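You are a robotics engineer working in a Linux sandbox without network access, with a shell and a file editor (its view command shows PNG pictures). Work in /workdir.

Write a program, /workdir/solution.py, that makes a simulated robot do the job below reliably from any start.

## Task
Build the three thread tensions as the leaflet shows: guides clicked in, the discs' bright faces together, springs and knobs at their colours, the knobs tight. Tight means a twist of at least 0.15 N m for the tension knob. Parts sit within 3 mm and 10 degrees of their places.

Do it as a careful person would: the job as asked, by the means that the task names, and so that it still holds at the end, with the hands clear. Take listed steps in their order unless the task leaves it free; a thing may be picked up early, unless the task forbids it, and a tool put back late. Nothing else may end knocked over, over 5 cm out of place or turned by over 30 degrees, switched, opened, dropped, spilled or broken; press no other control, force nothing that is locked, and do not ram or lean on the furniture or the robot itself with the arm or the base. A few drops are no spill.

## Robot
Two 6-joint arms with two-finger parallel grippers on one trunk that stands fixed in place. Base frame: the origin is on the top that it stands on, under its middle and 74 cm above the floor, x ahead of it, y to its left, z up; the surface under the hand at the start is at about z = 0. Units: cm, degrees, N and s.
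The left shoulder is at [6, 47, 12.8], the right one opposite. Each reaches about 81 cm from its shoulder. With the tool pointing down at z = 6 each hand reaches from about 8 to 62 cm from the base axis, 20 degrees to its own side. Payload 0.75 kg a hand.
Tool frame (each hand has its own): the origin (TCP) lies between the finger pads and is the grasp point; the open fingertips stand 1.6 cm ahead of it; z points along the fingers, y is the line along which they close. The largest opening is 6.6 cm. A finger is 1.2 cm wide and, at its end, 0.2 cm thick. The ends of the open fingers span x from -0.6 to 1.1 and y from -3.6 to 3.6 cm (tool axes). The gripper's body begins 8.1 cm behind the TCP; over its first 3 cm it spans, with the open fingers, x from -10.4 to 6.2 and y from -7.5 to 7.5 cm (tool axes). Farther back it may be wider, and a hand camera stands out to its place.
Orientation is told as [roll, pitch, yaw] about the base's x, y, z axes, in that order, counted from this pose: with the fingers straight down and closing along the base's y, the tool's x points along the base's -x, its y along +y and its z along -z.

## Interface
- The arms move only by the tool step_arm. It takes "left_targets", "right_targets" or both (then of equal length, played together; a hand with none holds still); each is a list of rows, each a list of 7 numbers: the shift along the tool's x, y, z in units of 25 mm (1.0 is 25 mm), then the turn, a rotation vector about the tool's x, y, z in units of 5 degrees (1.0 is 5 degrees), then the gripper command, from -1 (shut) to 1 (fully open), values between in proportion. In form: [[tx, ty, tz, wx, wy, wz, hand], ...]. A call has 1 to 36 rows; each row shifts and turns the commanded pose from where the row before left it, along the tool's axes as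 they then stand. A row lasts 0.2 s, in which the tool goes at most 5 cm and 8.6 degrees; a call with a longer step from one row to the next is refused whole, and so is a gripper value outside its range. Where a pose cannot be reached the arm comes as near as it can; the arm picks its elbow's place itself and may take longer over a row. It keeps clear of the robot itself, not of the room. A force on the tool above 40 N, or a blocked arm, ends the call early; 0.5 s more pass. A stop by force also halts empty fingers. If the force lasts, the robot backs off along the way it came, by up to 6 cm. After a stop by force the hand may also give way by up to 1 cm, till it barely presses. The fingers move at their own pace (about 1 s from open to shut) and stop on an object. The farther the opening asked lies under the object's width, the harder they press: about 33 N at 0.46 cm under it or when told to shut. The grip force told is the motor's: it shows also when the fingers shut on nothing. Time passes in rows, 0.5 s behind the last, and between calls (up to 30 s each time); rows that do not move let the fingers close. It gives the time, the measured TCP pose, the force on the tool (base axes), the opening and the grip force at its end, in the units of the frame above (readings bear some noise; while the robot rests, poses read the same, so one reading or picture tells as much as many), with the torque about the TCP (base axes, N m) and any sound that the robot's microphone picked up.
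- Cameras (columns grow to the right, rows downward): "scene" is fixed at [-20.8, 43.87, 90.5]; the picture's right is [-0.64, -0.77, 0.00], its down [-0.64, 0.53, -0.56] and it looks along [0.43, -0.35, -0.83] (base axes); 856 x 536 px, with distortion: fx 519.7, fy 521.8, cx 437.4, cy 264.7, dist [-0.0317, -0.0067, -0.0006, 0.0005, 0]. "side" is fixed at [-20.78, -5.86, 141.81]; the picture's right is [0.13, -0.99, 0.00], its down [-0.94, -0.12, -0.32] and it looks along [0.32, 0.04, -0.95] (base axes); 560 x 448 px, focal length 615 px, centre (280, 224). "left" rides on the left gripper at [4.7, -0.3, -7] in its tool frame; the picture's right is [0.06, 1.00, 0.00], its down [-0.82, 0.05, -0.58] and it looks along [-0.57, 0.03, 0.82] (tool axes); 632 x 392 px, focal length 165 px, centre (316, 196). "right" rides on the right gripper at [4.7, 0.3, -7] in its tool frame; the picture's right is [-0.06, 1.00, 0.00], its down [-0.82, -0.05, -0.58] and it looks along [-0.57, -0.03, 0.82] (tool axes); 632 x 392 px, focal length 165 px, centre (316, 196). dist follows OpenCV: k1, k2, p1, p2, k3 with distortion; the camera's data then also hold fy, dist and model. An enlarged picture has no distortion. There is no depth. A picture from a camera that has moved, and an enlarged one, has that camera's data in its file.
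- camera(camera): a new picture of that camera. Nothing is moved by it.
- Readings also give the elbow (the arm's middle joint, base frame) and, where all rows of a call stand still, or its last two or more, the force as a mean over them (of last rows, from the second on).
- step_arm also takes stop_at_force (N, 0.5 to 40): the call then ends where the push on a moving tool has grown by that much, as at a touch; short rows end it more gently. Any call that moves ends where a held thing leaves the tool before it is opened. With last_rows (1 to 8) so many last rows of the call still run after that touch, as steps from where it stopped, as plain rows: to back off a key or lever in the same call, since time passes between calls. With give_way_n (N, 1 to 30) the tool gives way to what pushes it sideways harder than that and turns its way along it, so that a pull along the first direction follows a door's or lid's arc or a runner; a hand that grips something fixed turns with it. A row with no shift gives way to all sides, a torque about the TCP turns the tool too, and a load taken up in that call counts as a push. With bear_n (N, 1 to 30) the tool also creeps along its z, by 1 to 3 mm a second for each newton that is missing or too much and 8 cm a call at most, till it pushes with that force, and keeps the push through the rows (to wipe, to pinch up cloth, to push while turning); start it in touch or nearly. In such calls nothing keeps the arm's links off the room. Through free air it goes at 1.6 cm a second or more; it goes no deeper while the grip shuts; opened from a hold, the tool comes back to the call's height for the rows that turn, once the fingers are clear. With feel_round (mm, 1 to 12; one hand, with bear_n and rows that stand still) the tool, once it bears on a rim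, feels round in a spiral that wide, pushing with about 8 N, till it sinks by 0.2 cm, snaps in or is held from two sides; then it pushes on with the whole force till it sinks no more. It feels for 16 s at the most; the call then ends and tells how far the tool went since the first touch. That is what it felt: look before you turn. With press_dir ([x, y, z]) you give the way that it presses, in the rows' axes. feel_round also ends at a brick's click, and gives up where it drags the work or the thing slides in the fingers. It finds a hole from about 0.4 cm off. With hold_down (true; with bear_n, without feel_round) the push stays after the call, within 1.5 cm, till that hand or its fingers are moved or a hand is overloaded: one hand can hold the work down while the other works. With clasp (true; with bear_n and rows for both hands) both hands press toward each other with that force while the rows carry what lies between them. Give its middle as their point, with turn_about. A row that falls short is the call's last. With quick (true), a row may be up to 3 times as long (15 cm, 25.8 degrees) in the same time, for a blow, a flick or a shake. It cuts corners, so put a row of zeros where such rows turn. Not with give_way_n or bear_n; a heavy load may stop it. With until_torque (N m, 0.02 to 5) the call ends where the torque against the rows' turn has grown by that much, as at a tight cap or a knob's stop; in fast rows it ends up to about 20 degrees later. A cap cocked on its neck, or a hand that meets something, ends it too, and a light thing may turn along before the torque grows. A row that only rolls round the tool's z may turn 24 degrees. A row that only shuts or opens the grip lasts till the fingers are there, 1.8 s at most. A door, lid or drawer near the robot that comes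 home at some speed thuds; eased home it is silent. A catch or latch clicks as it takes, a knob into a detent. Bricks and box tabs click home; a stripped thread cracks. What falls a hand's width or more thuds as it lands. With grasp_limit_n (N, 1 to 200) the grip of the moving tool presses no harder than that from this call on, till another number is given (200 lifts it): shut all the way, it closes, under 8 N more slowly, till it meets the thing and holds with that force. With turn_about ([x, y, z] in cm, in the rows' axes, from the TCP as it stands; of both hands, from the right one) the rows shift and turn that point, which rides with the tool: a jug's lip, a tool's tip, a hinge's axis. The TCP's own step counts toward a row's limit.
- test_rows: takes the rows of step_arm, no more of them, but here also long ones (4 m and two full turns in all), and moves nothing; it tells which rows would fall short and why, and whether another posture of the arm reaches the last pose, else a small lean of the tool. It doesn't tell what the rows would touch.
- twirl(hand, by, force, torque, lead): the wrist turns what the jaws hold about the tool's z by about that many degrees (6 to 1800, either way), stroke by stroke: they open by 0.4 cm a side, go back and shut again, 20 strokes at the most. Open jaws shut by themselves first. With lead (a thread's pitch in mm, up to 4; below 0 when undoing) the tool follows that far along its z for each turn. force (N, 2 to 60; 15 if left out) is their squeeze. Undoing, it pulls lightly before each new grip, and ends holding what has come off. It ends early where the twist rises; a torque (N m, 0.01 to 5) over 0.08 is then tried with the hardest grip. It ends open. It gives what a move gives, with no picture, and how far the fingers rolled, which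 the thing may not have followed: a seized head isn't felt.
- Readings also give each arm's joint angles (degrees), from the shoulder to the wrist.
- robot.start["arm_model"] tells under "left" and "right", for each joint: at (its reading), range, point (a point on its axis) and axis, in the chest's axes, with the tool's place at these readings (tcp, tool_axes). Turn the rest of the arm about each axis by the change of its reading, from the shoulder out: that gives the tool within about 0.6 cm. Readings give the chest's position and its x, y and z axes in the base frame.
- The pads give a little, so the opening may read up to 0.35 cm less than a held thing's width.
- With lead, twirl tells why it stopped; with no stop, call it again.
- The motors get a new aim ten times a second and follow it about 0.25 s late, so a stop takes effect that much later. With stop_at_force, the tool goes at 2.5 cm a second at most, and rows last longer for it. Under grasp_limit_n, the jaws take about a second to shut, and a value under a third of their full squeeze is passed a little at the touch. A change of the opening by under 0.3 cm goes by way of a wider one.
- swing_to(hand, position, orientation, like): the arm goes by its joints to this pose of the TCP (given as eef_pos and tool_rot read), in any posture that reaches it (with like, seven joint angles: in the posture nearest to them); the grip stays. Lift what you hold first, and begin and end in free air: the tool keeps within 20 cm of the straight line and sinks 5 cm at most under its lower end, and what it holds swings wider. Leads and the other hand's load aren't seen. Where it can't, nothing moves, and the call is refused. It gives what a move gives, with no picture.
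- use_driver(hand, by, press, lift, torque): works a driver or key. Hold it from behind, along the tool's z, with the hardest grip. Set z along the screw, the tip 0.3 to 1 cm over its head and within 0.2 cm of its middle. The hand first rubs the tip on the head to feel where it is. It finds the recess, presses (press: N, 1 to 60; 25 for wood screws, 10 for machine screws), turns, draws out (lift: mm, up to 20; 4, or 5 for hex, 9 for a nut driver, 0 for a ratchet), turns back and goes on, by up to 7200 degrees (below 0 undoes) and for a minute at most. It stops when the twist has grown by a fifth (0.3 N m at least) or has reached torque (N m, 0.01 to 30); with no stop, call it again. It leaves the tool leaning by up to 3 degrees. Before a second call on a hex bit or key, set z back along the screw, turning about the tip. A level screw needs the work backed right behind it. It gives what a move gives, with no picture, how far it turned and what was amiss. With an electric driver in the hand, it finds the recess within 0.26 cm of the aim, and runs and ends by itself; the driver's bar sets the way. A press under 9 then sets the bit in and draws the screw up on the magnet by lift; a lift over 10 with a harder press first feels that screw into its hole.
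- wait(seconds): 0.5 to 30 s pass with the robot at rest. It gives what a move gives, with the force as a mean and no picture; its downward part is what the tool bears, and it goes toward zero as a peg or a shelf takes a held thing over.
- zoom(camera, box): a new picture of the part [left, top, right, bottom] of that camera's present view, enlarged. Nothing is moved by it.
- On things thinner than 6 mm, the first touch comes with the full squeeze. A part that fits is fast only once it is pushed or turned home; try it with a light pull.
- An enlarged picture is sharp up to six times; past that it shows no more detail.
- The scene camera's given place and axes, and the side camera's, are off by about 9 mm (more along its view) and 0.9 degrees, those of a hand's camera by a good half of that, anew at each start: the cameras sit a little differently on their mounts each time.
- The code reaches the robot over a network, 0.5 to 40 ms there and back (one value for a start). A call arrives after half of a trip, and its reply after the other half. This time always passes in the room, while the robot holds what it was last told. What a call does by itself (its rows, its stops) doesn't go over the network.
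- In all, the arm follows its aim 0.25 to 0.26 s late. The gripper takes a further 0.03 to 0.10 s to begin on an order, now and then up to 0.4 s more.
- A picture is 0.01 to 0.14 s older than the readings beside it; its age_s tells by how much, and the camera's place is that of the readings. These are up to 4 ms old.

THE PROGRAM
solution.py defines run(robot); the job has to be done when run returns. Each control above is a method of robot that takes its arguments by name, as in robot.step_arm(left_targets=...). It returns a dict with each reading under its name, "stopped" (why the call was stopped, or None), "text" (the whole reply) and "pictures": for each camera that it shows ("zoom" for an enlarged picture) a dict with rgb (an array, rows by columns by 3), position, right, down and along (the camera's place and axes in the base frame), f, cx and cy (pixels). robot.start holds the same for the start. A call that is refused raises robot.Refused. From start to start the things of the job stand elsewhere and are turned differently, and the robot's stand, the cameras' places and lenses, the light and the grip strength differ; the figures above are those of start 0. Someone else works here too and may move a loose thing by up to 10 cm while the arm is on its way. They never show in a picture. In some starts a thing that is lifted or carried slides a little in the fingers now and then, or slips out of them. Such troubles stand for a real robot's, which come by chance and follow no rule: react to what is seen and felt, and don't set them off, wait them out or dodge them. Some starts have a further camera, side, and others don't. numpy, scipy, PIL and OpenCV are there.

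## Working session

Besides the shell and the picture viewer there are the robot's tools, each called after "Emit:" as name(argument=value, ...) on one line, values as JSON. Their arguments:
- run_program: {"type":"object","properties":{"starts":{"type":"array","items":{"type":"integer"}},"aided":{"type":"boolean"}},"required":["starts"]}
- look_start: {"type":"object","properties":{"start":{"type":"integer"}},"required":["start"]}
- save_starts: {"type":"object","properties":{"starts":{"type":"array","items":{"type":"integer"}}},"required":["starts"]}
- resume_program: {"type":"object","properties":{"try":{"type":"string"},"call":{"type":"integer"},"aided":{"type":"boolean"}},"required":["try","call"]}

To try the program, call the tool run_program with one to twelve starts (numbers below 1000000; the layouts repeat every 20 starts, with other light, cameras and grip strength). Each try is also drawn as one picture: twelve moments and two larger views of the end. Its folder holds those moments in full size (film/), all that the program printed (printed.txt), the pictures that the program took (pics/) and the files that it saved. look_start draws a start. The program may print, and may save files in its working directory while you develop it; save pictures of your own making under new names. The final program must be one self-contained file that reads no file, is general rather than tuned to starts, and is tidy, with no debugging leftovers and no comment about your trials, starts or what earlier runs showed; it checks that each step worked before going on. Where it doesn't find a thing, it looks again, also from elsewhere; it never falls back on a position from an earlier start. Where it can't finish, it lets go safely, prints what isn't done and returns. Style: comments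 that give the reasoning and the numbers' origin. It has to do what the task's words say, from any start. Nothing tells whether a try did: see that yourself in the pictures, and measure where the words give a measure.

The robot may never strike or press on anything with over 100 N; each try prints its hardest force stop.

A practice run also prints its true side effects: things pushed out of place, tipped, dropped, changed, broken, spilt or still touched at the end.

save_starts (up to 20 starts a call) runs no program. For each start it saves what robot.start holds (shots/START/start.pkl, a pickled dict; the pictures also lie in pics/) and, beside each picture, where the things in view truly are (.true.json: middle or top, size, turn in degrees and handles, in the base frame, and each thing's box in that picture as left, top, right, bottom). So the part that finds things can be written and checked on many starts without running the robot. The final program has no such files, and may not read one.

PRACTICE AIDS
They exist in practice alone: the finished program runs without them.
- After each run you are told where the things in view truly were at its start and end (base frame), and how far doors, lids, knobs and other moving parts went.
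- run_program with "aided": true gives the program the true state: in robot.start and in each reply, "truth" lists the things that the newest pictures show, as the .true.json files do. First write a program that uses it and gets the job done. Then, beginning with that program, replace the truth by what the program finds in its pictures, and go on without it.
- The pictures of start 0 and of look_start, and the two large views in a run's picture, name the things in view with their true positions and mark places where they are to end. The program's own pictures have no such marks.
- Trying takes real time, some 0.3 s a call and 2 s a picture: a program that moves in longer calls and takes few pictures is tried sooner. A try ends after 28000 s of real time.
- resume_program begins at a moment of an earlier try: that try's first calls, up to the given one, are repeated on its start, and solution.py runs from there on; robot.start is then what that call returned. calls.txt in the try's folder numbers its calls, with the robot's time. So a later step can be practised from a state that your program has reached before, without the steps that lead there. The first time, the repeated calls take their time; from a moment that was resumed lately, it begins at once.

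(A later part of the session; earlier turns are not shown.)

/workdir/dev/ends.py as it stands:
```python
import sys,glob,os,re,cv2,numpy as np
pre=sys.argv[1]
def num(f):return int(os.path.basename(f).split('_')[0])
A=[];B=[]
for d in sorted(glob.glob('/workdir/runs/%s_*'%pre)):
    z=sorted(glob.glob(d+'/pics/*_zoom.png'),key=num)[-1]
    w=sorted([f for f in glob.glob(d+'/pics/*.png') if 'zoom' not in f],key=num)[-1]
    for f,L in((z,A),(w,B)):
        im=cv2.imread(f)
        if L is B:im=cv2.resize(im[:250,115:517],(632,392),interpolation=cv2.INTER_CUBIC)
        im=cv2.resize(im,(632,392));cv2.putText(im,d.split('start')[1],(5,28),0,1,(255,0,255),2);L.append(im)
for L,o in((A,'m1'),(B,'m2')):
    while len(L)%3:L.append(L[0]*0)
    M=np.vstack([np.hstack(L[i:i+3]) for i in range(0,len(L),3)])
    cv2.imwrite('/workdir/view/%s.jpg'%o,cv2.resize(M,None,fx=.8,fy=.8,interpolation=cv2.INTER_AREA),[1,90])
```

View /workdir/view/m1.jpg

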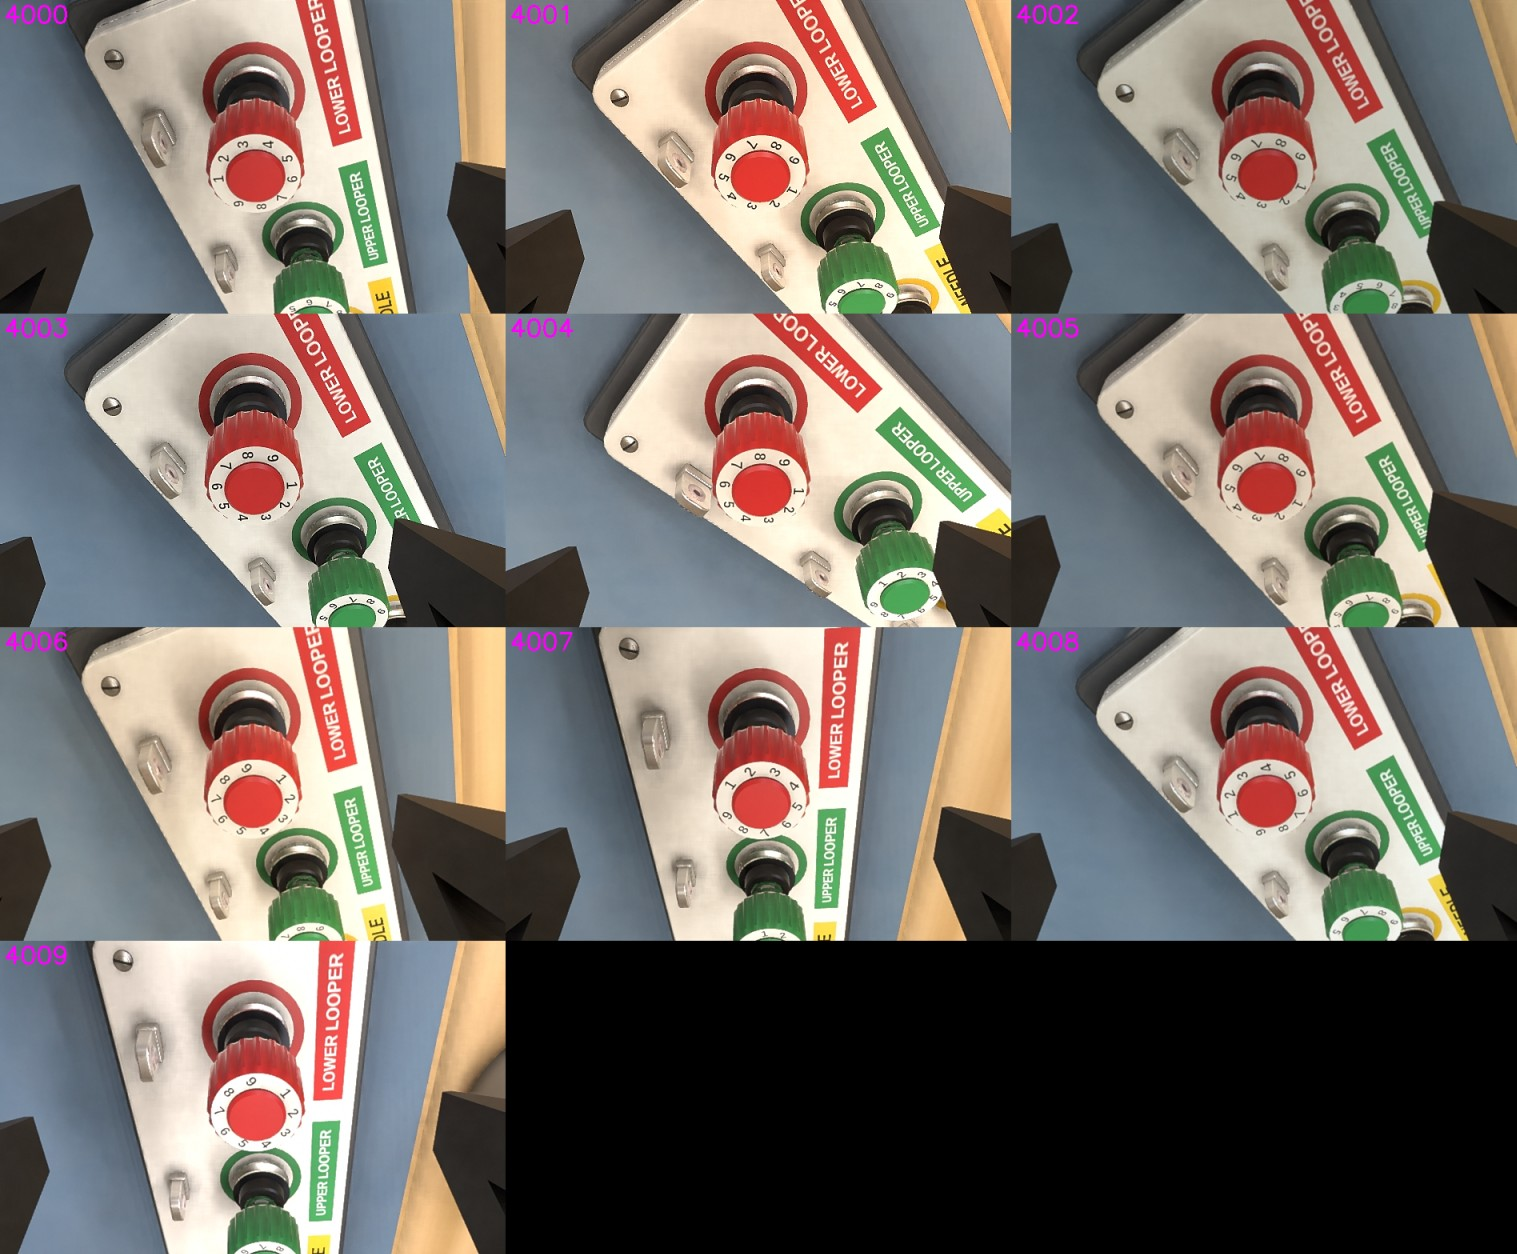

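View /workdir/view/m2.jpg

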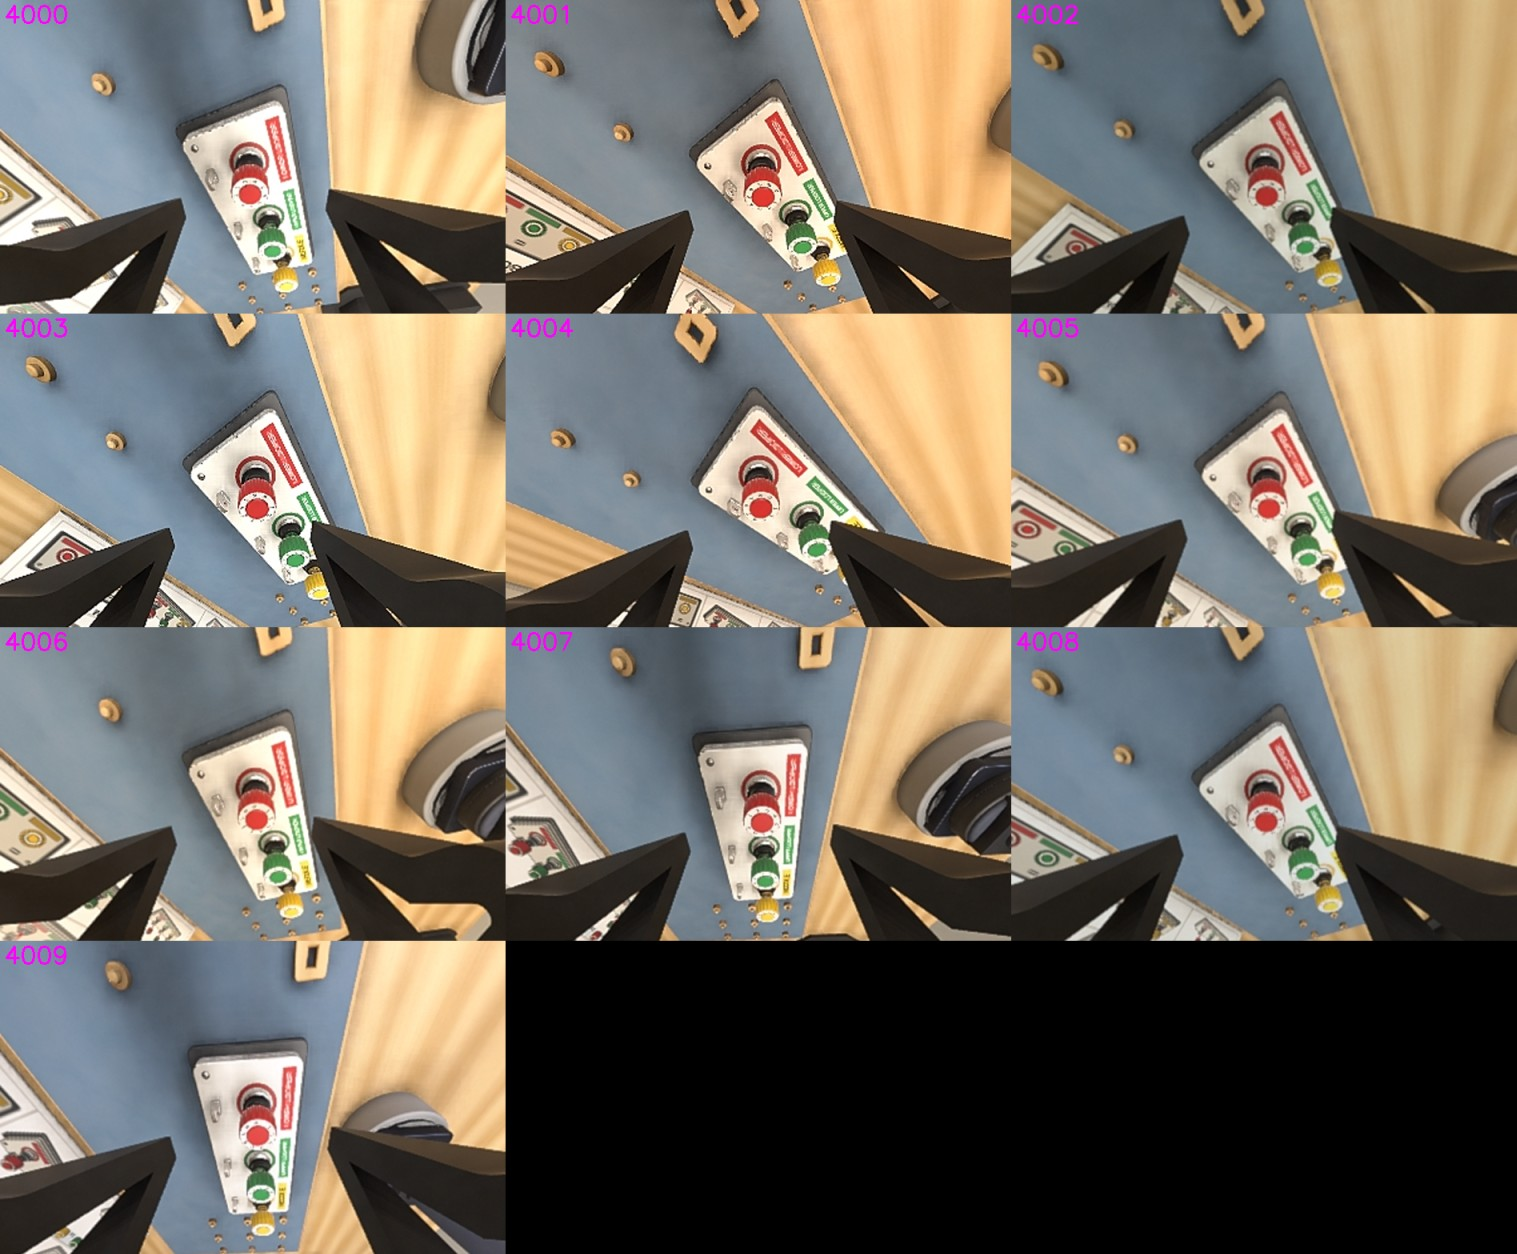

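Emit:
run_program(starts=[4010,4011,4012,4013,4014,4015,4016,4017,4018,4019])

```text
start 4010: the program ran to its end; ended at 1311 s after 643 calls; force stops 0; side effects: none; picture: runs/028_start4010/film.png
truly, at the start (base frame, cm): tension disc middle [21.5, 26.5, 2.3], turned -90.0 degrees; tension disc middle [28.0, 26.5, 2.3], turned -90.0 degrees; spring seat middle [34.5, 26.5, 2.5], turned -90.0 degrees; tension spring middle [34.5, -11.3, 2.9], turned -90.0 degrees; tension disc middle [21.5, 32.3, 2.3], turned -90.0 degrees; tension disc middle [28.0, 32.3, 2.3], turned -90.0 degrees; spring seat middle [34.5, 32.3, 2.5], turned -90.0 degrees; tension spring middle [34.5, -17.1, 2.9], turned -90.0 degrees; tension disc middle [21.5, 38.1, 2.3], turned -90.0 degrees; tension disc middle [28.0, 38.1, 2.3], turned -90.0 degrees; spring seat middle [34.5, 38.1, 2.5], turned -90.0 degrees; tension spring middle [34.5, -5.5, 2.9], turned -90.0 degrees; tension knob middle [27.4, -19.4, 2.4], turned -26.0 degrees; thread guide middle [17.3, -0.5, 2.8], turned 50.0 degrees; tension knob middle [24.5, -5.8, 2.4], turned -79.0 degrees; thread guide middle [15.2, -11.8, 1.5], turned -62.0 degrees
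truly, at the end (base frame, cm): tension disc middle [25.2, 17.5, 4.4], turned -65.0 degrees; tension disc middle [25.2, 17.5, 4.7], turned -97.0 degrees; spring seat middle [25.2, 17.4, 5.3], turned -120.0 degrees; tension spring middle [25.2, 17.5, 6.4], turned -90.0 degrees; tension disc middle [25.2, 10.5, 4.4], turned -116.0 degrees; tension disc middle [25.2, 10.5, 4.7], turned -114.0 degrees; spring seat middle [25.3, 10.4, 5.3], turned -136.0 degrees; tension spring middle [25.1, 10.4, 6.4], turned -128.0 degrees; tension disc middle [25.2, 3.5, 4.4], turned -91.0 degrees; tension disc middle [25.2, 3.5, 4.7], turned -133.0 degrees; spring seat middle [25.2, 3.5, 5.3], turned -136.0 degrees; tension spring middle [25.2, 3.5, 6.4], turned -81.0 degrees; tension knob middle [25.2, 17.5, 8.3], turned 3.0 degrees; thread guide middle [29.0, 17.5, 4.5], turned 90.0 degrees; tension knob middle [25.2, 10.5, 8.3], turned -3.0 degrees; thread guide middle [29.0, 10.5, 4.5], turned -90.0 degrees
The three tensions are built.

start 4011: the program ran to its end; ended at 1407 s after 670 calls; force stops 0; side effects: none; picture: runs/028_start4011/film.png
truly, at the start (base frame, cm): tension disc middle [11.5, 21.5, 2.3], turned -90.0 degrees; tension disc middle [18.0, 21.5, 2.3], turned -90.0 degrees; spring seat middle [24.5, 21.5, 2.5], turned -90.0 degrees; tension spring middle [24.5, -16.3, 2.9], turned -90.0 degrees; tension disc middle [11.5, 27.3, 2.3], turned -90.0 degrees; tension disc middle [18.0, 27.3, 2.3], turned -90.0 degrees; spring seat middle [24.5, 27.3, 2.5], turned -90.0 degrees; tension spring middle [24.5, -22.1, 2.9], turned -90.0 degrees; tension disc middle [11.5, 33.1, 2.3], turned -90.0 degrees; tension disc middle [18.0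, 33.1, 2.3], turned -90.0 degrees; spring seat middle [24.5, 33.1, 2.5], turned -90.0 degrees; tension spring middle [24.5, -10.5, 2.9], turned -90.0 degrees; tension knob middle [19.3, -25.1, 2.4], turned 82.0 degrees; thread guide middle [3.7, -12.2, 1.5], turned -1.0 degrees; tension knob middle [17.5, -10.5, 2.4], turned -90.0 degrees; thread guide middle [3.7, -13.7, 0.4], turned 120.0 degrees
truly, at the end (base frame, cm): tension disc middle [15.2, 12.5, 4.4], turned -30.0 degrees; tension disc middle [15.2, 12.5, 4.7], turned -99.0 degrees; spring seat middle [15.3, 12.5, 5.3], turned -105.0 degrees; tension spring middle [15.2, 12.4, 6.4], turned -59.0 degrees; tension disc middle [15.2, 5.5, 4.4], turned -75.0 degrees; tension disc middle [15.2, 5.5, 4.7], turned -111.0 degrees; spring seat middle [15.2, 5.5, 5.3], turned -123.0 degrees; tension spring middle [15.1, 5.5, 6.4], turned -66.0 degrees; tension disc middle [15.2, -1.5, 4.4], turned -44.0 degrees; tension disc middle [15.2, -1.5, 4.7], turned -80.0 degrees; spring seat middle [15.2, -1.5, 5.3], turned -129.0 degrees; tension spring middle [15.2, -1.6, 6.4], turned -90.0 degrees; tension knob middle [15.2, 12.5, 8.3], turned 153.0 degrees; thread guide middle [19.0, 12.5, 4.5], turned -90.0 degrees; tension knob middle [15.2, 5.5, 8.3], turned -22.0 degrees; thread guide middle [19.0, -1.5, 4.5], turned -90.0 degrees
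Trying again: the green knob does not lie as it did.
The three tensions are built.

start 4012: the program ran to its end; ended at 1467 s after 737 calls; force stops 0; side effects: none; picture: runs/028_start4012/film.png
truly, at the start (base frame, cm): tension disc middle [11.5, 11.5, 2.3], turned -90.0 degrees; tension disc middle [18.0, 11.5, 2.3], turned -90.0 degrees; spring seat middle [24.5, 11.5, 2.5], turned -90.0 degrees; tension spring middle [24.5, -26.3, 2.9], turned -90.0 degrees; tension disc middle [11.5, 17.3, 2.3], turned -90.0 degrees; tension disc middle [18.0, 17.3, 2.3], turned -90.0 degrees; spring seat middle [24.5, 17.3, 2.5], turned -90.0 degrees; tension spring middle [24.5, -32.1, 2.9], turned -90.0 degrees; tension disc middle [11.5, 23.1, 2.3], turned -90.0 degrees; tension disc middle [18.0, 23.1, 2.3], turned -90.0 degrees; spring seat middle [24.5, 23.1, 2.5], turned -90.0 degrees; tension spring middle [24.5, -20.5, 2.9], turned -90.0 degrees; tension knob middle [18.4, -38.3, 1.1], turned 26.0 degrees; thread guide middle [6.0, -17.4, 1.5], turned -157.0 degrees; tension knob middle [17.5, -20.5, 2.4], turned -90.0 degrees; thread guide middle [12.7, -22.7, 2.8], turned -104.0 degrees
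truly, at the end (base frame, cm): tension disc middle [15.1, 2.4, 4.4], turned -47.0 degrees; tension disc middle [15.2, 2.5, 4.7], turned -108.0 degrees; spring seat middle [15.2, 2.5, 5.3], turned -138.0 degrees; tension spring middle [15.1, 2.4, 6.4], turned -47.0 degrees; tension disc middle [15.1, -4.6, 4.4], turned -74.0 degrees; tension disc middle [15.2, -4.5, 4.7], turned -113.0 degrees; spring seat middle [15.2, -4.6, 5.3], turned -105.0 degrees; tension spring middle [15.1, -4.5, 6.4], turned -62.0 degrees; tension disc middle [15.2, -11.6, 4.4], turned 108.0 degrees; tension disc middle [15.1, -11.6, 4.7], turned -177.0 degrees; spring seat middle [15.2, -11.5, 5.3], turned 69.0 degrees; tension spring middle [15.2, -11.7, 6.4], turned -76.0 degrees; tension knob middle [15.2, 2.4, 8.3], turned 95.0 degrees; thread guide middle [19.0, 2.4, 4.5], turned -90.0 degrees; tension knob middle [15.2, -4.6, 8.3], turned -39.0 degrees; thread guide middle [19.0, -4.6, 4.5], turned -90.0 degrees
Trying again: the dark seat sits askew in the fingers.
The three tensions are built.

start 4013: the program ran to its end; ended at 1410 s after 698 calls; force stops 0; side effects: none; picture: runs/028_start4013/film.png
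truly, at the start (base frame, cm): tension disc middle [11.5, 21.5, 2.3], turned -90.0 degrees; tension disc middle [18.0, 21.5, 2.3], turned -90.0 degrees; spring seat middle [24.5, 21.5, 2.5], turned -90.0 degrees; tension spring middle [24.5, -16.3, 2.9], turned -90.0 degrees; tension disc middle [11.5, 27.3, 2.3], turned -90.0 degrees; tension disc middle [18.0, 27.3, 2.3], turned -90.0 degrees; spring seat middle [24.5, 27.3, 2.5], turned -90.0 degrees; tension spring middle [24.5, -22.1, 2.9], turned -90.0 degrees; tension disc middle [11.5, 33.1, 2.3], turned -90.0 degrees; tension disc middle [18.0, 33.1, 2.3], turned -90.0 degrees; spring seat middle [24.5, 33.1, 2.5], turned -90.0 degrees; tension spring middle [24.5, -10.5, 2.9], turned -90.0 degrees; tension knob middle [17.5, -22.1, 2.4], turned -90.0 degrees; thread guide middle [1.1, -10.3, 1.5], turned 142.0 degrees; tension knob middle [17.2, -9.7, 2.4], turned 83.0 degrees; thread guide middle [6.3, -14.1, 1.5], turned 66.0 degrees
truly, at the end (base frame, cm): tension disc middle [15.2, 12.5, 4.4], turned -45.0 degrees; tension disc middle [15.2, 12.5, 4.7], turned -99.0 degrees; spring seat middle [15.2, 12.5, 5.3], turned -119.0 degrees; tension disc middle [15.2, 5.5, 4.4], turned -60.0 degrees; tension disc middle [15.2, 5.5, 4.7], turned -111.0 degrees; spring seat middle [15.2, 5.5, 5.3], turned -120.0 degrees; tension spring middle [15.2, 5.5, 6.4], turned -62.0 degrees; tension disc middle [15.2, -1.5, 4.4], turned -29.0 degrees; tension disc middle [15.2, -1.5, 4.7], turned -76.0 degrees; spring seat middle [15.2, -1.5, 5.3], turned -136.0 degrees; tension spring middle [15.1, -1.5, 6.4], turned -68.0 degrees; tension knob middle [15.2, 12.5, 8.3], turned -28.0 degrees; thread guide middle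 [19.0, 12.5, 4.5], turned 90.0 degrees; tension knob middle [15.2, 5.5, 8.3], turned -142.0 degrees; thread guide middle [19.0, 5.5, 4.5], turned 90.0 degrees; tension knob middle [15.2, -1.5, 8.3], turned 53.0 degrees
Trying again: the green knob does not lie as it did.
The three tensions are built.

start 4014: the program ran to its end; ended at 1318 s after 660 calls; force stops 0; side effects: none; picture: runs/028_start4014/film.png
truly, at the start (base frame, cm): tension disc middle [16.5, 16.5, 2.3], turned -90.0 degrees; tension disc middle [23.0, 16.5, 2.3], turned -90.0 degrees; spring seat middle [29.5, 16.5, 2.5], turned -90.0 degrees; tension spring middle [29.5, -21.3, 2.9], turned -90.0 degrees; tension disc middle [16.5, 22.3, 2.3], turned -90.0 degrees; tension disc middle [23.0, 22.3, 2.3], turned -90.0 degrees; spring seat middle [29.5, 22.3, 2.5], turned -90.0 degrees; tension spring middle [29.5, -27.1, 2.9], turned -90.0 degrees; tension disc middle [16.5, 28.1, 2.3], turned -90.0 degrees; tension disc middle [23.0, 28.1, 2.3], turned -90.0 degrees; spring seat middle [29.5, 28.1, 2.5], turned -90.0 degrees; tension spring middle [29.5, -15.5, 2.9], turned -90.0 degrees; tension knob middle [20.9, -36.2, 1.1], turned -64.0 degrees; thread guide middle [12.8, -19.1, 2.8], turned 162.0 degrees; tension knob middle [22.5, -15.5, 2.4], turned -90.0 degrees; thread guide middle [6.3, -24.6, 1.5], turned 12.0 degrees
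truly, at the end (base frame, cm): tension disc middle [20.1, 7.5, 4.4], turned -61.0 degrees; tension disc middle [20.1, 7.5, 4.7], turned -82.0 degrees; spring seat middle [20.1, 7.5, 5.3], turned -76.0 degrees; tension spring middle [20.1, 7.5, 6.4], turned -55.0 degrees; tension disc middle [20.1, 0.5, 4.4], turned -93.0 degrees; tension disc middle [20.1, 0.4, 4.7], turned -81.0 degrees; spring seat middle [20.1, 0.5, 5.3], turned -88.0 degrees; tension spring middle [20.1, 0.3, 6.4], turned -54.0 degrees; tension disc middle [20.1, -6.5, 4.4], turned -106.0 degrees; tension disc middle [20.2, -6.6, 4.7], turned -124.0 degrees; spring seat middle [20.1, -6.6, 5.3], turned -114.0 degrees; tension spring middle [20.1, -6.6, 6.4], turned -78.0 degrees; tension knob middle [20.1, 7.4, 8.3], turned 65.0 degrees; thread guide middle [23.9, 7.5, 4.5], turned 90.0 degrees; tension knob middle [20.1, 0.4, 8.3], turned -28.0 degrees; thread guide middle [23.9, 0.5, 4.5], turned 90.0 degrees
The three tensions are built.

start 4015: the program ran to its end; ended at 1358 s after 669 calls; force stops 0; side effects: none; picture: runs/028_start4015/film.png
truly, at the start (base frame, cm): tension disc middle [11.5, 16.5, 2.3], turned -90.0 degrees; tension disc middle [18.0, 16.5, 2.3], turned -90.0 degrees; spring seat middle [24.5, 16.5, 2.5], turned -90.0 degrees; tension spring middle [24.5, -21.3, 2.9], turned -90.0 degrees; tension disc middle [11.5, 22.3, 2.3], turned -90.0 degrees; tension disc middle [18.0, 22.3, 2.3], turned -90.0 degrees; spring seat middle [24.5, 22.3, 2.5], turned -90.0 degrees; tension spring middle [24.5, -27.1, 2.9], turned -90.0 degrees; tension disc middle [11.5, 28.1, 2.3], turned -90.0 degrees; tension disc middle [18.0, 28.1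, 2.3], turned -90.0 degrees; spring seat middle [24.5, 28.1, 2.5], turned -90.0 degrees; tension spring middle [24.5, -15.5, 2.9], turned -90.0 degrees; tension knob middle [22.8, -31.8, 1.8], turned 67.0 degrees; thread guide middle [7.8, -15.0, 2.8], turned 149.0 degrees; tension knob middle [17.5, -15.5, 2.4], turned -90.0 degrees; thread guide middle [10.0, -18.7, 2.8], turned -147.0 degrees
truly, at the end (base frame, cm): tension disc middle [15.2, 7.6, 4.4], turned -46.0 degrees; tension disc middle [15.2, 7.5, 4.7], turned -61.0 degrees; spring seat middle [15.2, 7.5, 5.3], turned -74.0 degrees; tension spring middle [15.2, 7.4, 6.4], turned -63.0 degrees; tension disc middle [15.2, 0.5, 4.4], turned -74.0 degrees; tension disc middle [15.2, 0.5, 4.7], turned -81.0 degrees; spring seat middle [15.2, 0.6, 5.3], turned -111.0 degrees; tension spring middle [15.1, 0.5, 6.4], turned -25.0 degrees; tension disc middle [15.2, -6.5, 4.4], turned -40.0 degrees; tension disc middle [15.2, -6.4, 4.7], turned -85.0 degrees; spring seat middle [15.2, -6.5, 5.3], turned -99.0 degrees; tension spring middle [15.2, -6.6, 6.4], turned -74.0 degrees; tension knob middle [15.2, 7.5, 8.3], turned -55.0 degrees; thread guide middle [19.0, 7.5, 4.5], turned 90.0 degrees; tension knob middle [15.2, 0.5, 8.3], turned -48.0 degrees; thread guide middle [19.0, 0.5, 4.5], turned 90.0 degrees
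The three tensions are built.

start 4016: the program ran to its end; ended at 1373 s after 675 calls; force stops 0; side effects: none; picture: runs/028_start4016/film.png
truly, at the start (base frame, cm): tension disc middle [26.5, 21.5, 2.3], turned -90.0 degrees; tension disc middle [33.0, 21.5, 2.3], turned -90.0 degrees; spring seat middle [39.5, 21.5, 2.5], turned -90.0 degrees; tension spring middle [39.5, -16.3, 2.9], turned -90.0 degrees; tension disc middle [26.5, 27.3, 2.3], turned -90.0 degrees; tension disc middle [33.0, 27.3, 2.3], turned -90.0 degrees; spring seat middle [39.5, 27.3, 2.5], turned -90.0 degrees; tension spring middle [39.5, -22.1, 2.9], turned -90.0 degrees; tension disc middle [26.5, 33.1, 2.3], turned -90.0 degrees; tension disc middle [33.0, 33.1, 2.3], turned -90.0 degrees; spring seat middle [39.5, 33.1, 2.5], turned -90.0 degrees; tension spring middle [39.5, -10.5, 2.9], turned -90.0 degrees; tension knob middle [32.5, -31.9, 1.1], turned -99.0 degrees; thread guide middle [22.6, -11.9, 2.8], turned -135.0 degrees; tension knob middle [32.5, -10.5, 2.4], turned -90.0 degrees; thread guide middle [19.7, -19.9, 1.5], turned 165.0 degrees
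truly, at the end (base frame, cm): tension disc middle [30.2, 12.5, 4.4], turned -75.0 degrees; tension disc middle [30.2, 12.5, 4.7], turned -124.0 degrees; spring seat middle [30.2, 12.5, 5.3], turned -120.0 degrees; tension spring middle [30.3, 12.5, 6.4], turned 180.0 degrees; tension disc middle [30.2, 5.5, 4.4], turned -102.0 degrees; tension disc middle [30.2, 5.5, 4.7], turned -114.0 degrees; spring seat middle [30.2, 5.5, 5.3], turned -120.0 degrees; tension spring middle [30.2, 5.5, 6.4], turned -16.0 degrees; tension disc middle [30.2, -1.6, 4.4], turned -117.0 degrees; tension disc middle [30.2, -1.5, 4.7], turned -135.0 degrees; spring seat middle [30.2, -1.5, 5.3], turned -135.0 degrees; tension spring middle [30.1, -1.6, 6.4], turned -84.0 degrees; tension knob middle [30.2, 12.5, 8.3], turned -36.0 degrees; thread guide middle [34.0, 12.5, 4.5], turned -90.0 degrees; tension knob middle [30.2, 5.5, 8.3], turned -106.0 degrees; thread guide middle [34.0, 5.5, 4.5], turned 90.0 degrees
The three tensions are built.

start 4017: the program ran to its end; ended at 1329 s after 659 calls; force stops 0; side effects: none; picture: runs/028_start4017/film.png
truly, at the start (base frame, cm): tension disc middle [21.5, 21.5, 2.3], turned -90.0 degrees; tension disc middle [28.0, 21.5, 2.3], turned -90.0 degrees; spring seat middle [34.5, 21.5, 2.5], turned -90.0 degrees; tension spring middle [34.5, -16.3, 2.9], turned -90.0 degrees; tension disc middle [21.5, 27.3, 2.3], turned -90.0 degrees; tension disc middle [28.0, 27.3, 2.3], turned -90.0 degrees; spring seat middle [34.5, 27.3, 2.5], turned -90.0 degrees; tension spring middle [34.5, -22.1, 2.9], turned -90.0 degrees; tension disc middle [21.5, 33.1, 2.3], turned -90.0 degrees; tension disc middle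 [28.0, 33.1, 2.3], turned -90.0 degrees; spring seat middle [34.5, 33.1, 2.5], turned -90.0 degrees; tension spring middle [34.5, -10.5, 2.9], turned -90.0 degrees; tension knob middle [27.5, -22.1, 2.4], turned -90.0 degrees; thread guide middle [12.2, -10.0, 1.5], turned -106.0 degrees; tension knob middle [25.6, -8.9, 2.4], turned 2.0 degrees; thread guide middle [13.3, -16.2, 1.5], turned 142.0 degrees
truly, at the end (base frame, cm): tension disc middle [25.2, 12.5, 4.4], turned -59.0 degrees; tension disc middle [25.2, 12.5, 4.7], turned -79.0 degrees; spring seat middle [25.2, 12.4, 5.3], turned -121.0 degrees; tension spring middle [25.2, 12.5, 6.4], turned -124.0 degrees; tension disc middle [25.2, 5.5, 4.4], turned -92.0 degrees; tension disc middle [25.2, 5.5, 4.7], turned -112.0 degrees; spring seat middle [25.2, 5.5, 5.3], turned -121.0 degrees; tension spring middle [25.2, 5.5, 6.4], turned -126.0 degrees; tension disc middle [25.2, -1.5, 4.4], turned -116.0 degrees; tension disc middle [25.2, -1.5, 4.7], turned -130.0 degrees; spring seat middle [25.2, -1.5, 5.3], turned -136.0 degrees; tension spring middle [25.2, -1.5, 6.4], turned -65.0 degrees; tension knob middle [25.2, 12.5, 8.3], turned -95.0 degrees; thread guide middle [29.0, 12.5, 4.5], turned -90.0 degrees; tension knob middle [25.2, 5.5, 8.3], turned 70.0 degrees; thread guide middle [29.0, 5.5, 4.5], turned 90.0 degrees
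The three tensions are built.

start 4018: the program ran to its end; ended at 1346 s after 691 calls; force stops 0; side effects: none; picture: runs/028_start4018/film.png
truly, at the start (base frame, cm): tension disc middle [21.5, 11.5, 2.3], turned -90.0 degrees; tension disc middle [28.0, 11.5, 2.3], turned -90.0 degrees; spring seat middle [34.5, 11.5, 2.5], turned -90.0 degrees; tension spring middle [34.5, -26.3, 2.9], turned -90.0 degrees; tension disc middle [21.5, 17.3, 2.3], turned -90.0 degrees; tension disc middle [28.0, 17.3, 2.3], turned -90.0 degrees; spring seat middle [34.5, 17.3, 2.5], turned -90.0 degrees; tension spring middle [34.5, -32.1, 2.9], turned -90.0 degrees; tension disc middle [21.5, 23.1, 2.3], turned -90.0 degrees; tension disc middle [28.0, 23.1, 2.3], turned -90.0 degrees; spring seat middle [34.5, 23.1, 2.5], turned -90.0 degrees; tension spring middle [34.5, -20.5, 2.9], turned -90.0 degrees; tension knob middle [25.5, -40.5, 1.1], turned -120.0 degrees; thread guide middle [14.1, -20.4, 0.4], turned -116.0 degrees; tension knob middle [29.9, -21.1, 2.4], turned 150.0 degrees; thread guide middle [15.5, -28.0, 1.5], turned 124.0 degrees
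truly, at the end (base frame, cm): tension disc middle [25.2, 2.5, 4.4], turned -58.0 degrees; tension disc middle [25.2, 2.6, 4.7], turned -69.0 degrees; spring seat middle [25.2, 2.6, 5.3], turned -75.0 degrees; tension spring middle [25.1, 2.4, 6.4], turned -59.0 degrees; tension disc middle [25.2, -4.4, 4.4], turned -106.0 degrees; tension disc middle [25.2, -4.5, 4.7], turned -109.0 degrees; spring seat middle [25.2, -4.5, 5.3], turned -120.0 degrees; tension spring middle [25.2, -4.3, 6.4], turned -52.0 degrees; tension disc middle [25.2, -11.5, 4.4], turned -102.0 degrees; tension disc middle [25.2, -11.5, 4.7], turned -132.0 degrees; spring seat middle [25.2, -11.4, 5.3], turned -120.0 degrees; tension spring middle [25.2, -11.3, 6.4], turned -79.0 degrees; tension knob middle [25.2, 2.5, 8.3], turned 19.0 degrees; thread guide middle [29.0, -11.5, 4.5], turned -90.0 degrees; tension knob middle [25.2, -4.5, 8.3], turned -96.0 degrees; thread guide middle [29.0, 2.5, 4.5], turned 90.0 degrees
The three tensions are built.

start 4019: the program ran to its end; ended at 1450 s after 708 calls; force stops 0; side effects: none; picture: runs/028_start4019/film.png
truly, at the start (base frame, cm): tension disc middle [11.5, 21.5, 2.3], turned -90.0 degrees; tension disc middle [18.0, 21.5, 2.3], turned -90.0 degrees; spring seat middle [24.5, 21.5, 2.5], turned -90.0 degrees; tension spring middle [24.5, -16.3, 2.9], turned -90.0 degrees; tension disc middle [11.5, 27.3, 2.3], turned -90.0 degrees; tension disc middle [18.0, 27.3, 2.3], turned -90.0 degrees; spring seat middle [24.5, 27.3, 2.5], turned -90.0 degrees; tension spring middle [24.5, -22.1, 2.9], turned -90.0 degrees; tension disc middle [11.5, 33.1, 2.3], turned -90.0 degrees; tension disc middle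 [18.0, 33.1, 2.3], turned -90.0 degrees; spring seat middle [24.5, 33.1, 2.5], turned -90.0 degrees; tension spring middle [24.5, -10.5, 2.9], turned -90.0 degrees; tension knob middle [13.1, -28.3, 1.1], turned -25.0 degrees; thread guide middle [2.7, -12.5, 1.5], turned -12.0 degrees; tension knob middle [19.5, -10.7, 2.4], turned 127.0 degrees; thread guide middle [8.7, -17.7, 2.8], turned -121.0 degrees
truly, at the end (base frame, cm): tension disc middle [15.2, 12.4, 4.4], turned -46.0 degrees; tension disc middle [15.2, 12.4, 4.7], turned -82.0 degrees; spring seat middle [15.2, 12.5, 5.3], turned -89.0 degrees; tension spring middle [15.2, 12.4, 6.4], turned -77.0 degrees; tension disc middle [15.2, 5.5, 4.4], turned -75.0 degrees; tension disc middle [15.2, 5.5, 4.7], turned -84.0 degrees; spring seat middle [15.2, 5.5, 5.3], turned -121.0 degrees; tension spring middle [15.2, 5.4, 6.4], turned -58.0 degrees; tension disc middle [15.2, -1.6, 4.4], turned -44.0 degrees; tension disc middle [15.2, -1.6, 4.7], turned -80.0 degrees; spring seat middle [15.2, -1.5, 5.3], turned -128.0 degrees; tension spring middle [15.2, -1.6, 6.4], turned -65.0 degrees; tension knob middle [15.2, 12.5, 8.3], turned 140.0 degrees; thread guide middle [19.0, 12.5, 4.5], turned -90.0 degrees; tension knob middle [15.2, 5.5, 8.3], turned -110.0 degrees; thread guide middle [19.0, 5.5, 4.5], turned 90.0 degrees
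Trying again: the yellow knob does not lie as it did.
The three tensions are built.
```

```bash
cd /workdir && ls runs | tail -22 && cat dev/fp.py && grep -n "does not lie as it did" -B25 -A12 solution.py
```

```text
026_start318
026_start319
027_start4000
027_start4001
027_start4002
027_start4003
027_start4004
027_start4005
027_start4006
027_start4007
027_start4008
027_start4009
028_start4010
028_start4011
028_start4012
028_start4013
028_start4014
028_start4015
028_start4016
028_start4017
028_start4018
028_start4019
# sheet of a final run's pictures: fp.py RUN cols scale from to [z|a]   (indices in picture order)
import sys,glob,os,json,cv2,numpy as np
def num(f):return int(os.path.basename(f).split('_')[0])
def pictures(run):
    d='/workdir/runs/'+run
    F=sorted([f for f in glob.glob(d+'/pics/*.png') if num(f)>0],key=num)
    C=[l.split() for l in open(d+'/calls.txt')];C=[c for c in C if c[3] in('camera','zoom')]
    assert len(F)==len(C),(len(F),len(C))
    return [(int(c[0]),float(c[1]),f) for c,f in zip(C,F)]
def sheet(ims,cols,scale,out='m1'):
    while len(ims)%cols:ims.append(ims[0]*0)
    M=np.vstack([np.hstack(ims[i:i+cols]) for i in range(0,len(ims),cols)])
    cv2.imwrite('/workdir/view/%s.jpg'%out,cv2.resize(M,None,fx=scale,fy=scale,interpolation=cv2.INTER_AREA),[1,90])
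if __name__=='__main__':
    run,cols,scale,a,b=sys.argv[1:6];ims=[]
    for n,t,f in pictures(run):
        if float(a)<=t<=float(b) and ('zoom' in f or sys.argv[6]=='a'):
            im=cv2.resize(cv2.imread(f),(632,392));cv2.putText(im,'%d %.0fs'%(n,t),(5,36),0,1.3,(255,0,255),3);ims.append(im)
    sheet(ims,int(cols),float(scale),*sys.argv[7:])
1588-        bench.mirages.append(part.place)
1589-        if not 0 < part.likeness < 0.75:        # it was there, so it has been moved
1590-            bench.lost_at[part.kind.name] = part.place
1591-        return None
1592-
1593-    def side_step(self, tool, opening):
1594-        """Where the hand must come down for a grip: right by its foot the arm won't sink."""
1595-        q = self.joints_for(tool)
1596-        if q is None or self.foot_room(q, opening).min() > 0.7:
1597-            return np.zeros(3)
1598-        way = unit(np.cross(tool[:3, 1], EZ))
1599-        return 1.5 * way * np.sign(way @ (tool[:3, 3] - self.shoulder))
1600-
1601-    def take_hold(self, part, tool):
1602-        """Looks at a part once more from just above and grips it; tells if it is held as meant."""
1603-        kind = part.kind
1604-        expected = width(kind, inverse(tool) @ part.pose)
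1605-        aside = self.side_step(tool, expected + SPARE)
1606-        self.travel(shifted(tool, aside + HOVER * EZ), expected + SPARE)
1607-        self.look()
1608-        view = self.look(part.place, 3)
1609-        T = fit_pose([view], kind, part.pose, spread=(0.3, 0.3, 0.02, 0.01, 0.01, 0.1),
1610-                     reaches=(0.35, 0.2, 0.12, 0.07))
1611-        if not Part(kind, T, likeness([view], kind, T, any_colour=True) + 0.08).credible:
1612-            part.likeness = 0
1613:            raise Setback(f"the {kind} does not lie as it did")
1614-        tool = T @ inverse(part.pose) @ tool
1615-        if not self.settle(shifted(tool, aside + min(HOVER, kind.half + 1) * EZ), 0.15):
1616-            part.likeness = 0
1617-            raise Setback(f"the hand does not get down to the {kind}")
1618-        if aside.any():
1619-            self.go(shifted(tool, aside), pace=0.6, learn=False)
1620-        aim = tool
1621-        for _ in range(4):
1622-            self.go(aim, pace=0.6, learn=False)
1623-            miss = gap(self.tool, tool)[:3]
1624-            if abs(miss).max() < 0.11:
1625-                break
```

```bash
cd /workdir && python3 dev/ends.py 028 && for r in 027_start4009 028_start4011 028_start4013 028_start4019 028_start4012; do echo == $r; cat runs/$r/printed.txt; ls runs/$r; done; head -5 runs/028_start4011/calls.txt
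```

```text
== 027_start4009
Trying again: the red knob does not lie as it did.
The three tensions are built.
calls.txt
film
film.png
pics
printed.txt
solution.py
== 028_start4011
Trying again: the green knob does not lie as it did.
The three tensions are built.
calls.txt
film
film.png
pics
printed.txt
solution.py
== 028_start4013
Trying again: the green knob does not lie as it did.
The three tensions are built.
calls.txt
film
film.png
pics
printed.txt
solution.py
== 028_start4019
Trying again: the yellow knob does not lie as it did.
The three tensions are built.
calls.txt
film
film.png
pics
printed.txt
solution.py
== 028_start4012
Trying again: the dark seat sits askew in the fingers.
The three tensions are built.
calls.txt
film
film.png
pics
printed.txt
solution.py
1 0.8 s swing_to
2 2.9 s step_arm
3 4.3 s step_arm
4 4.3 s zoom
5 5.7 s step_arm
```

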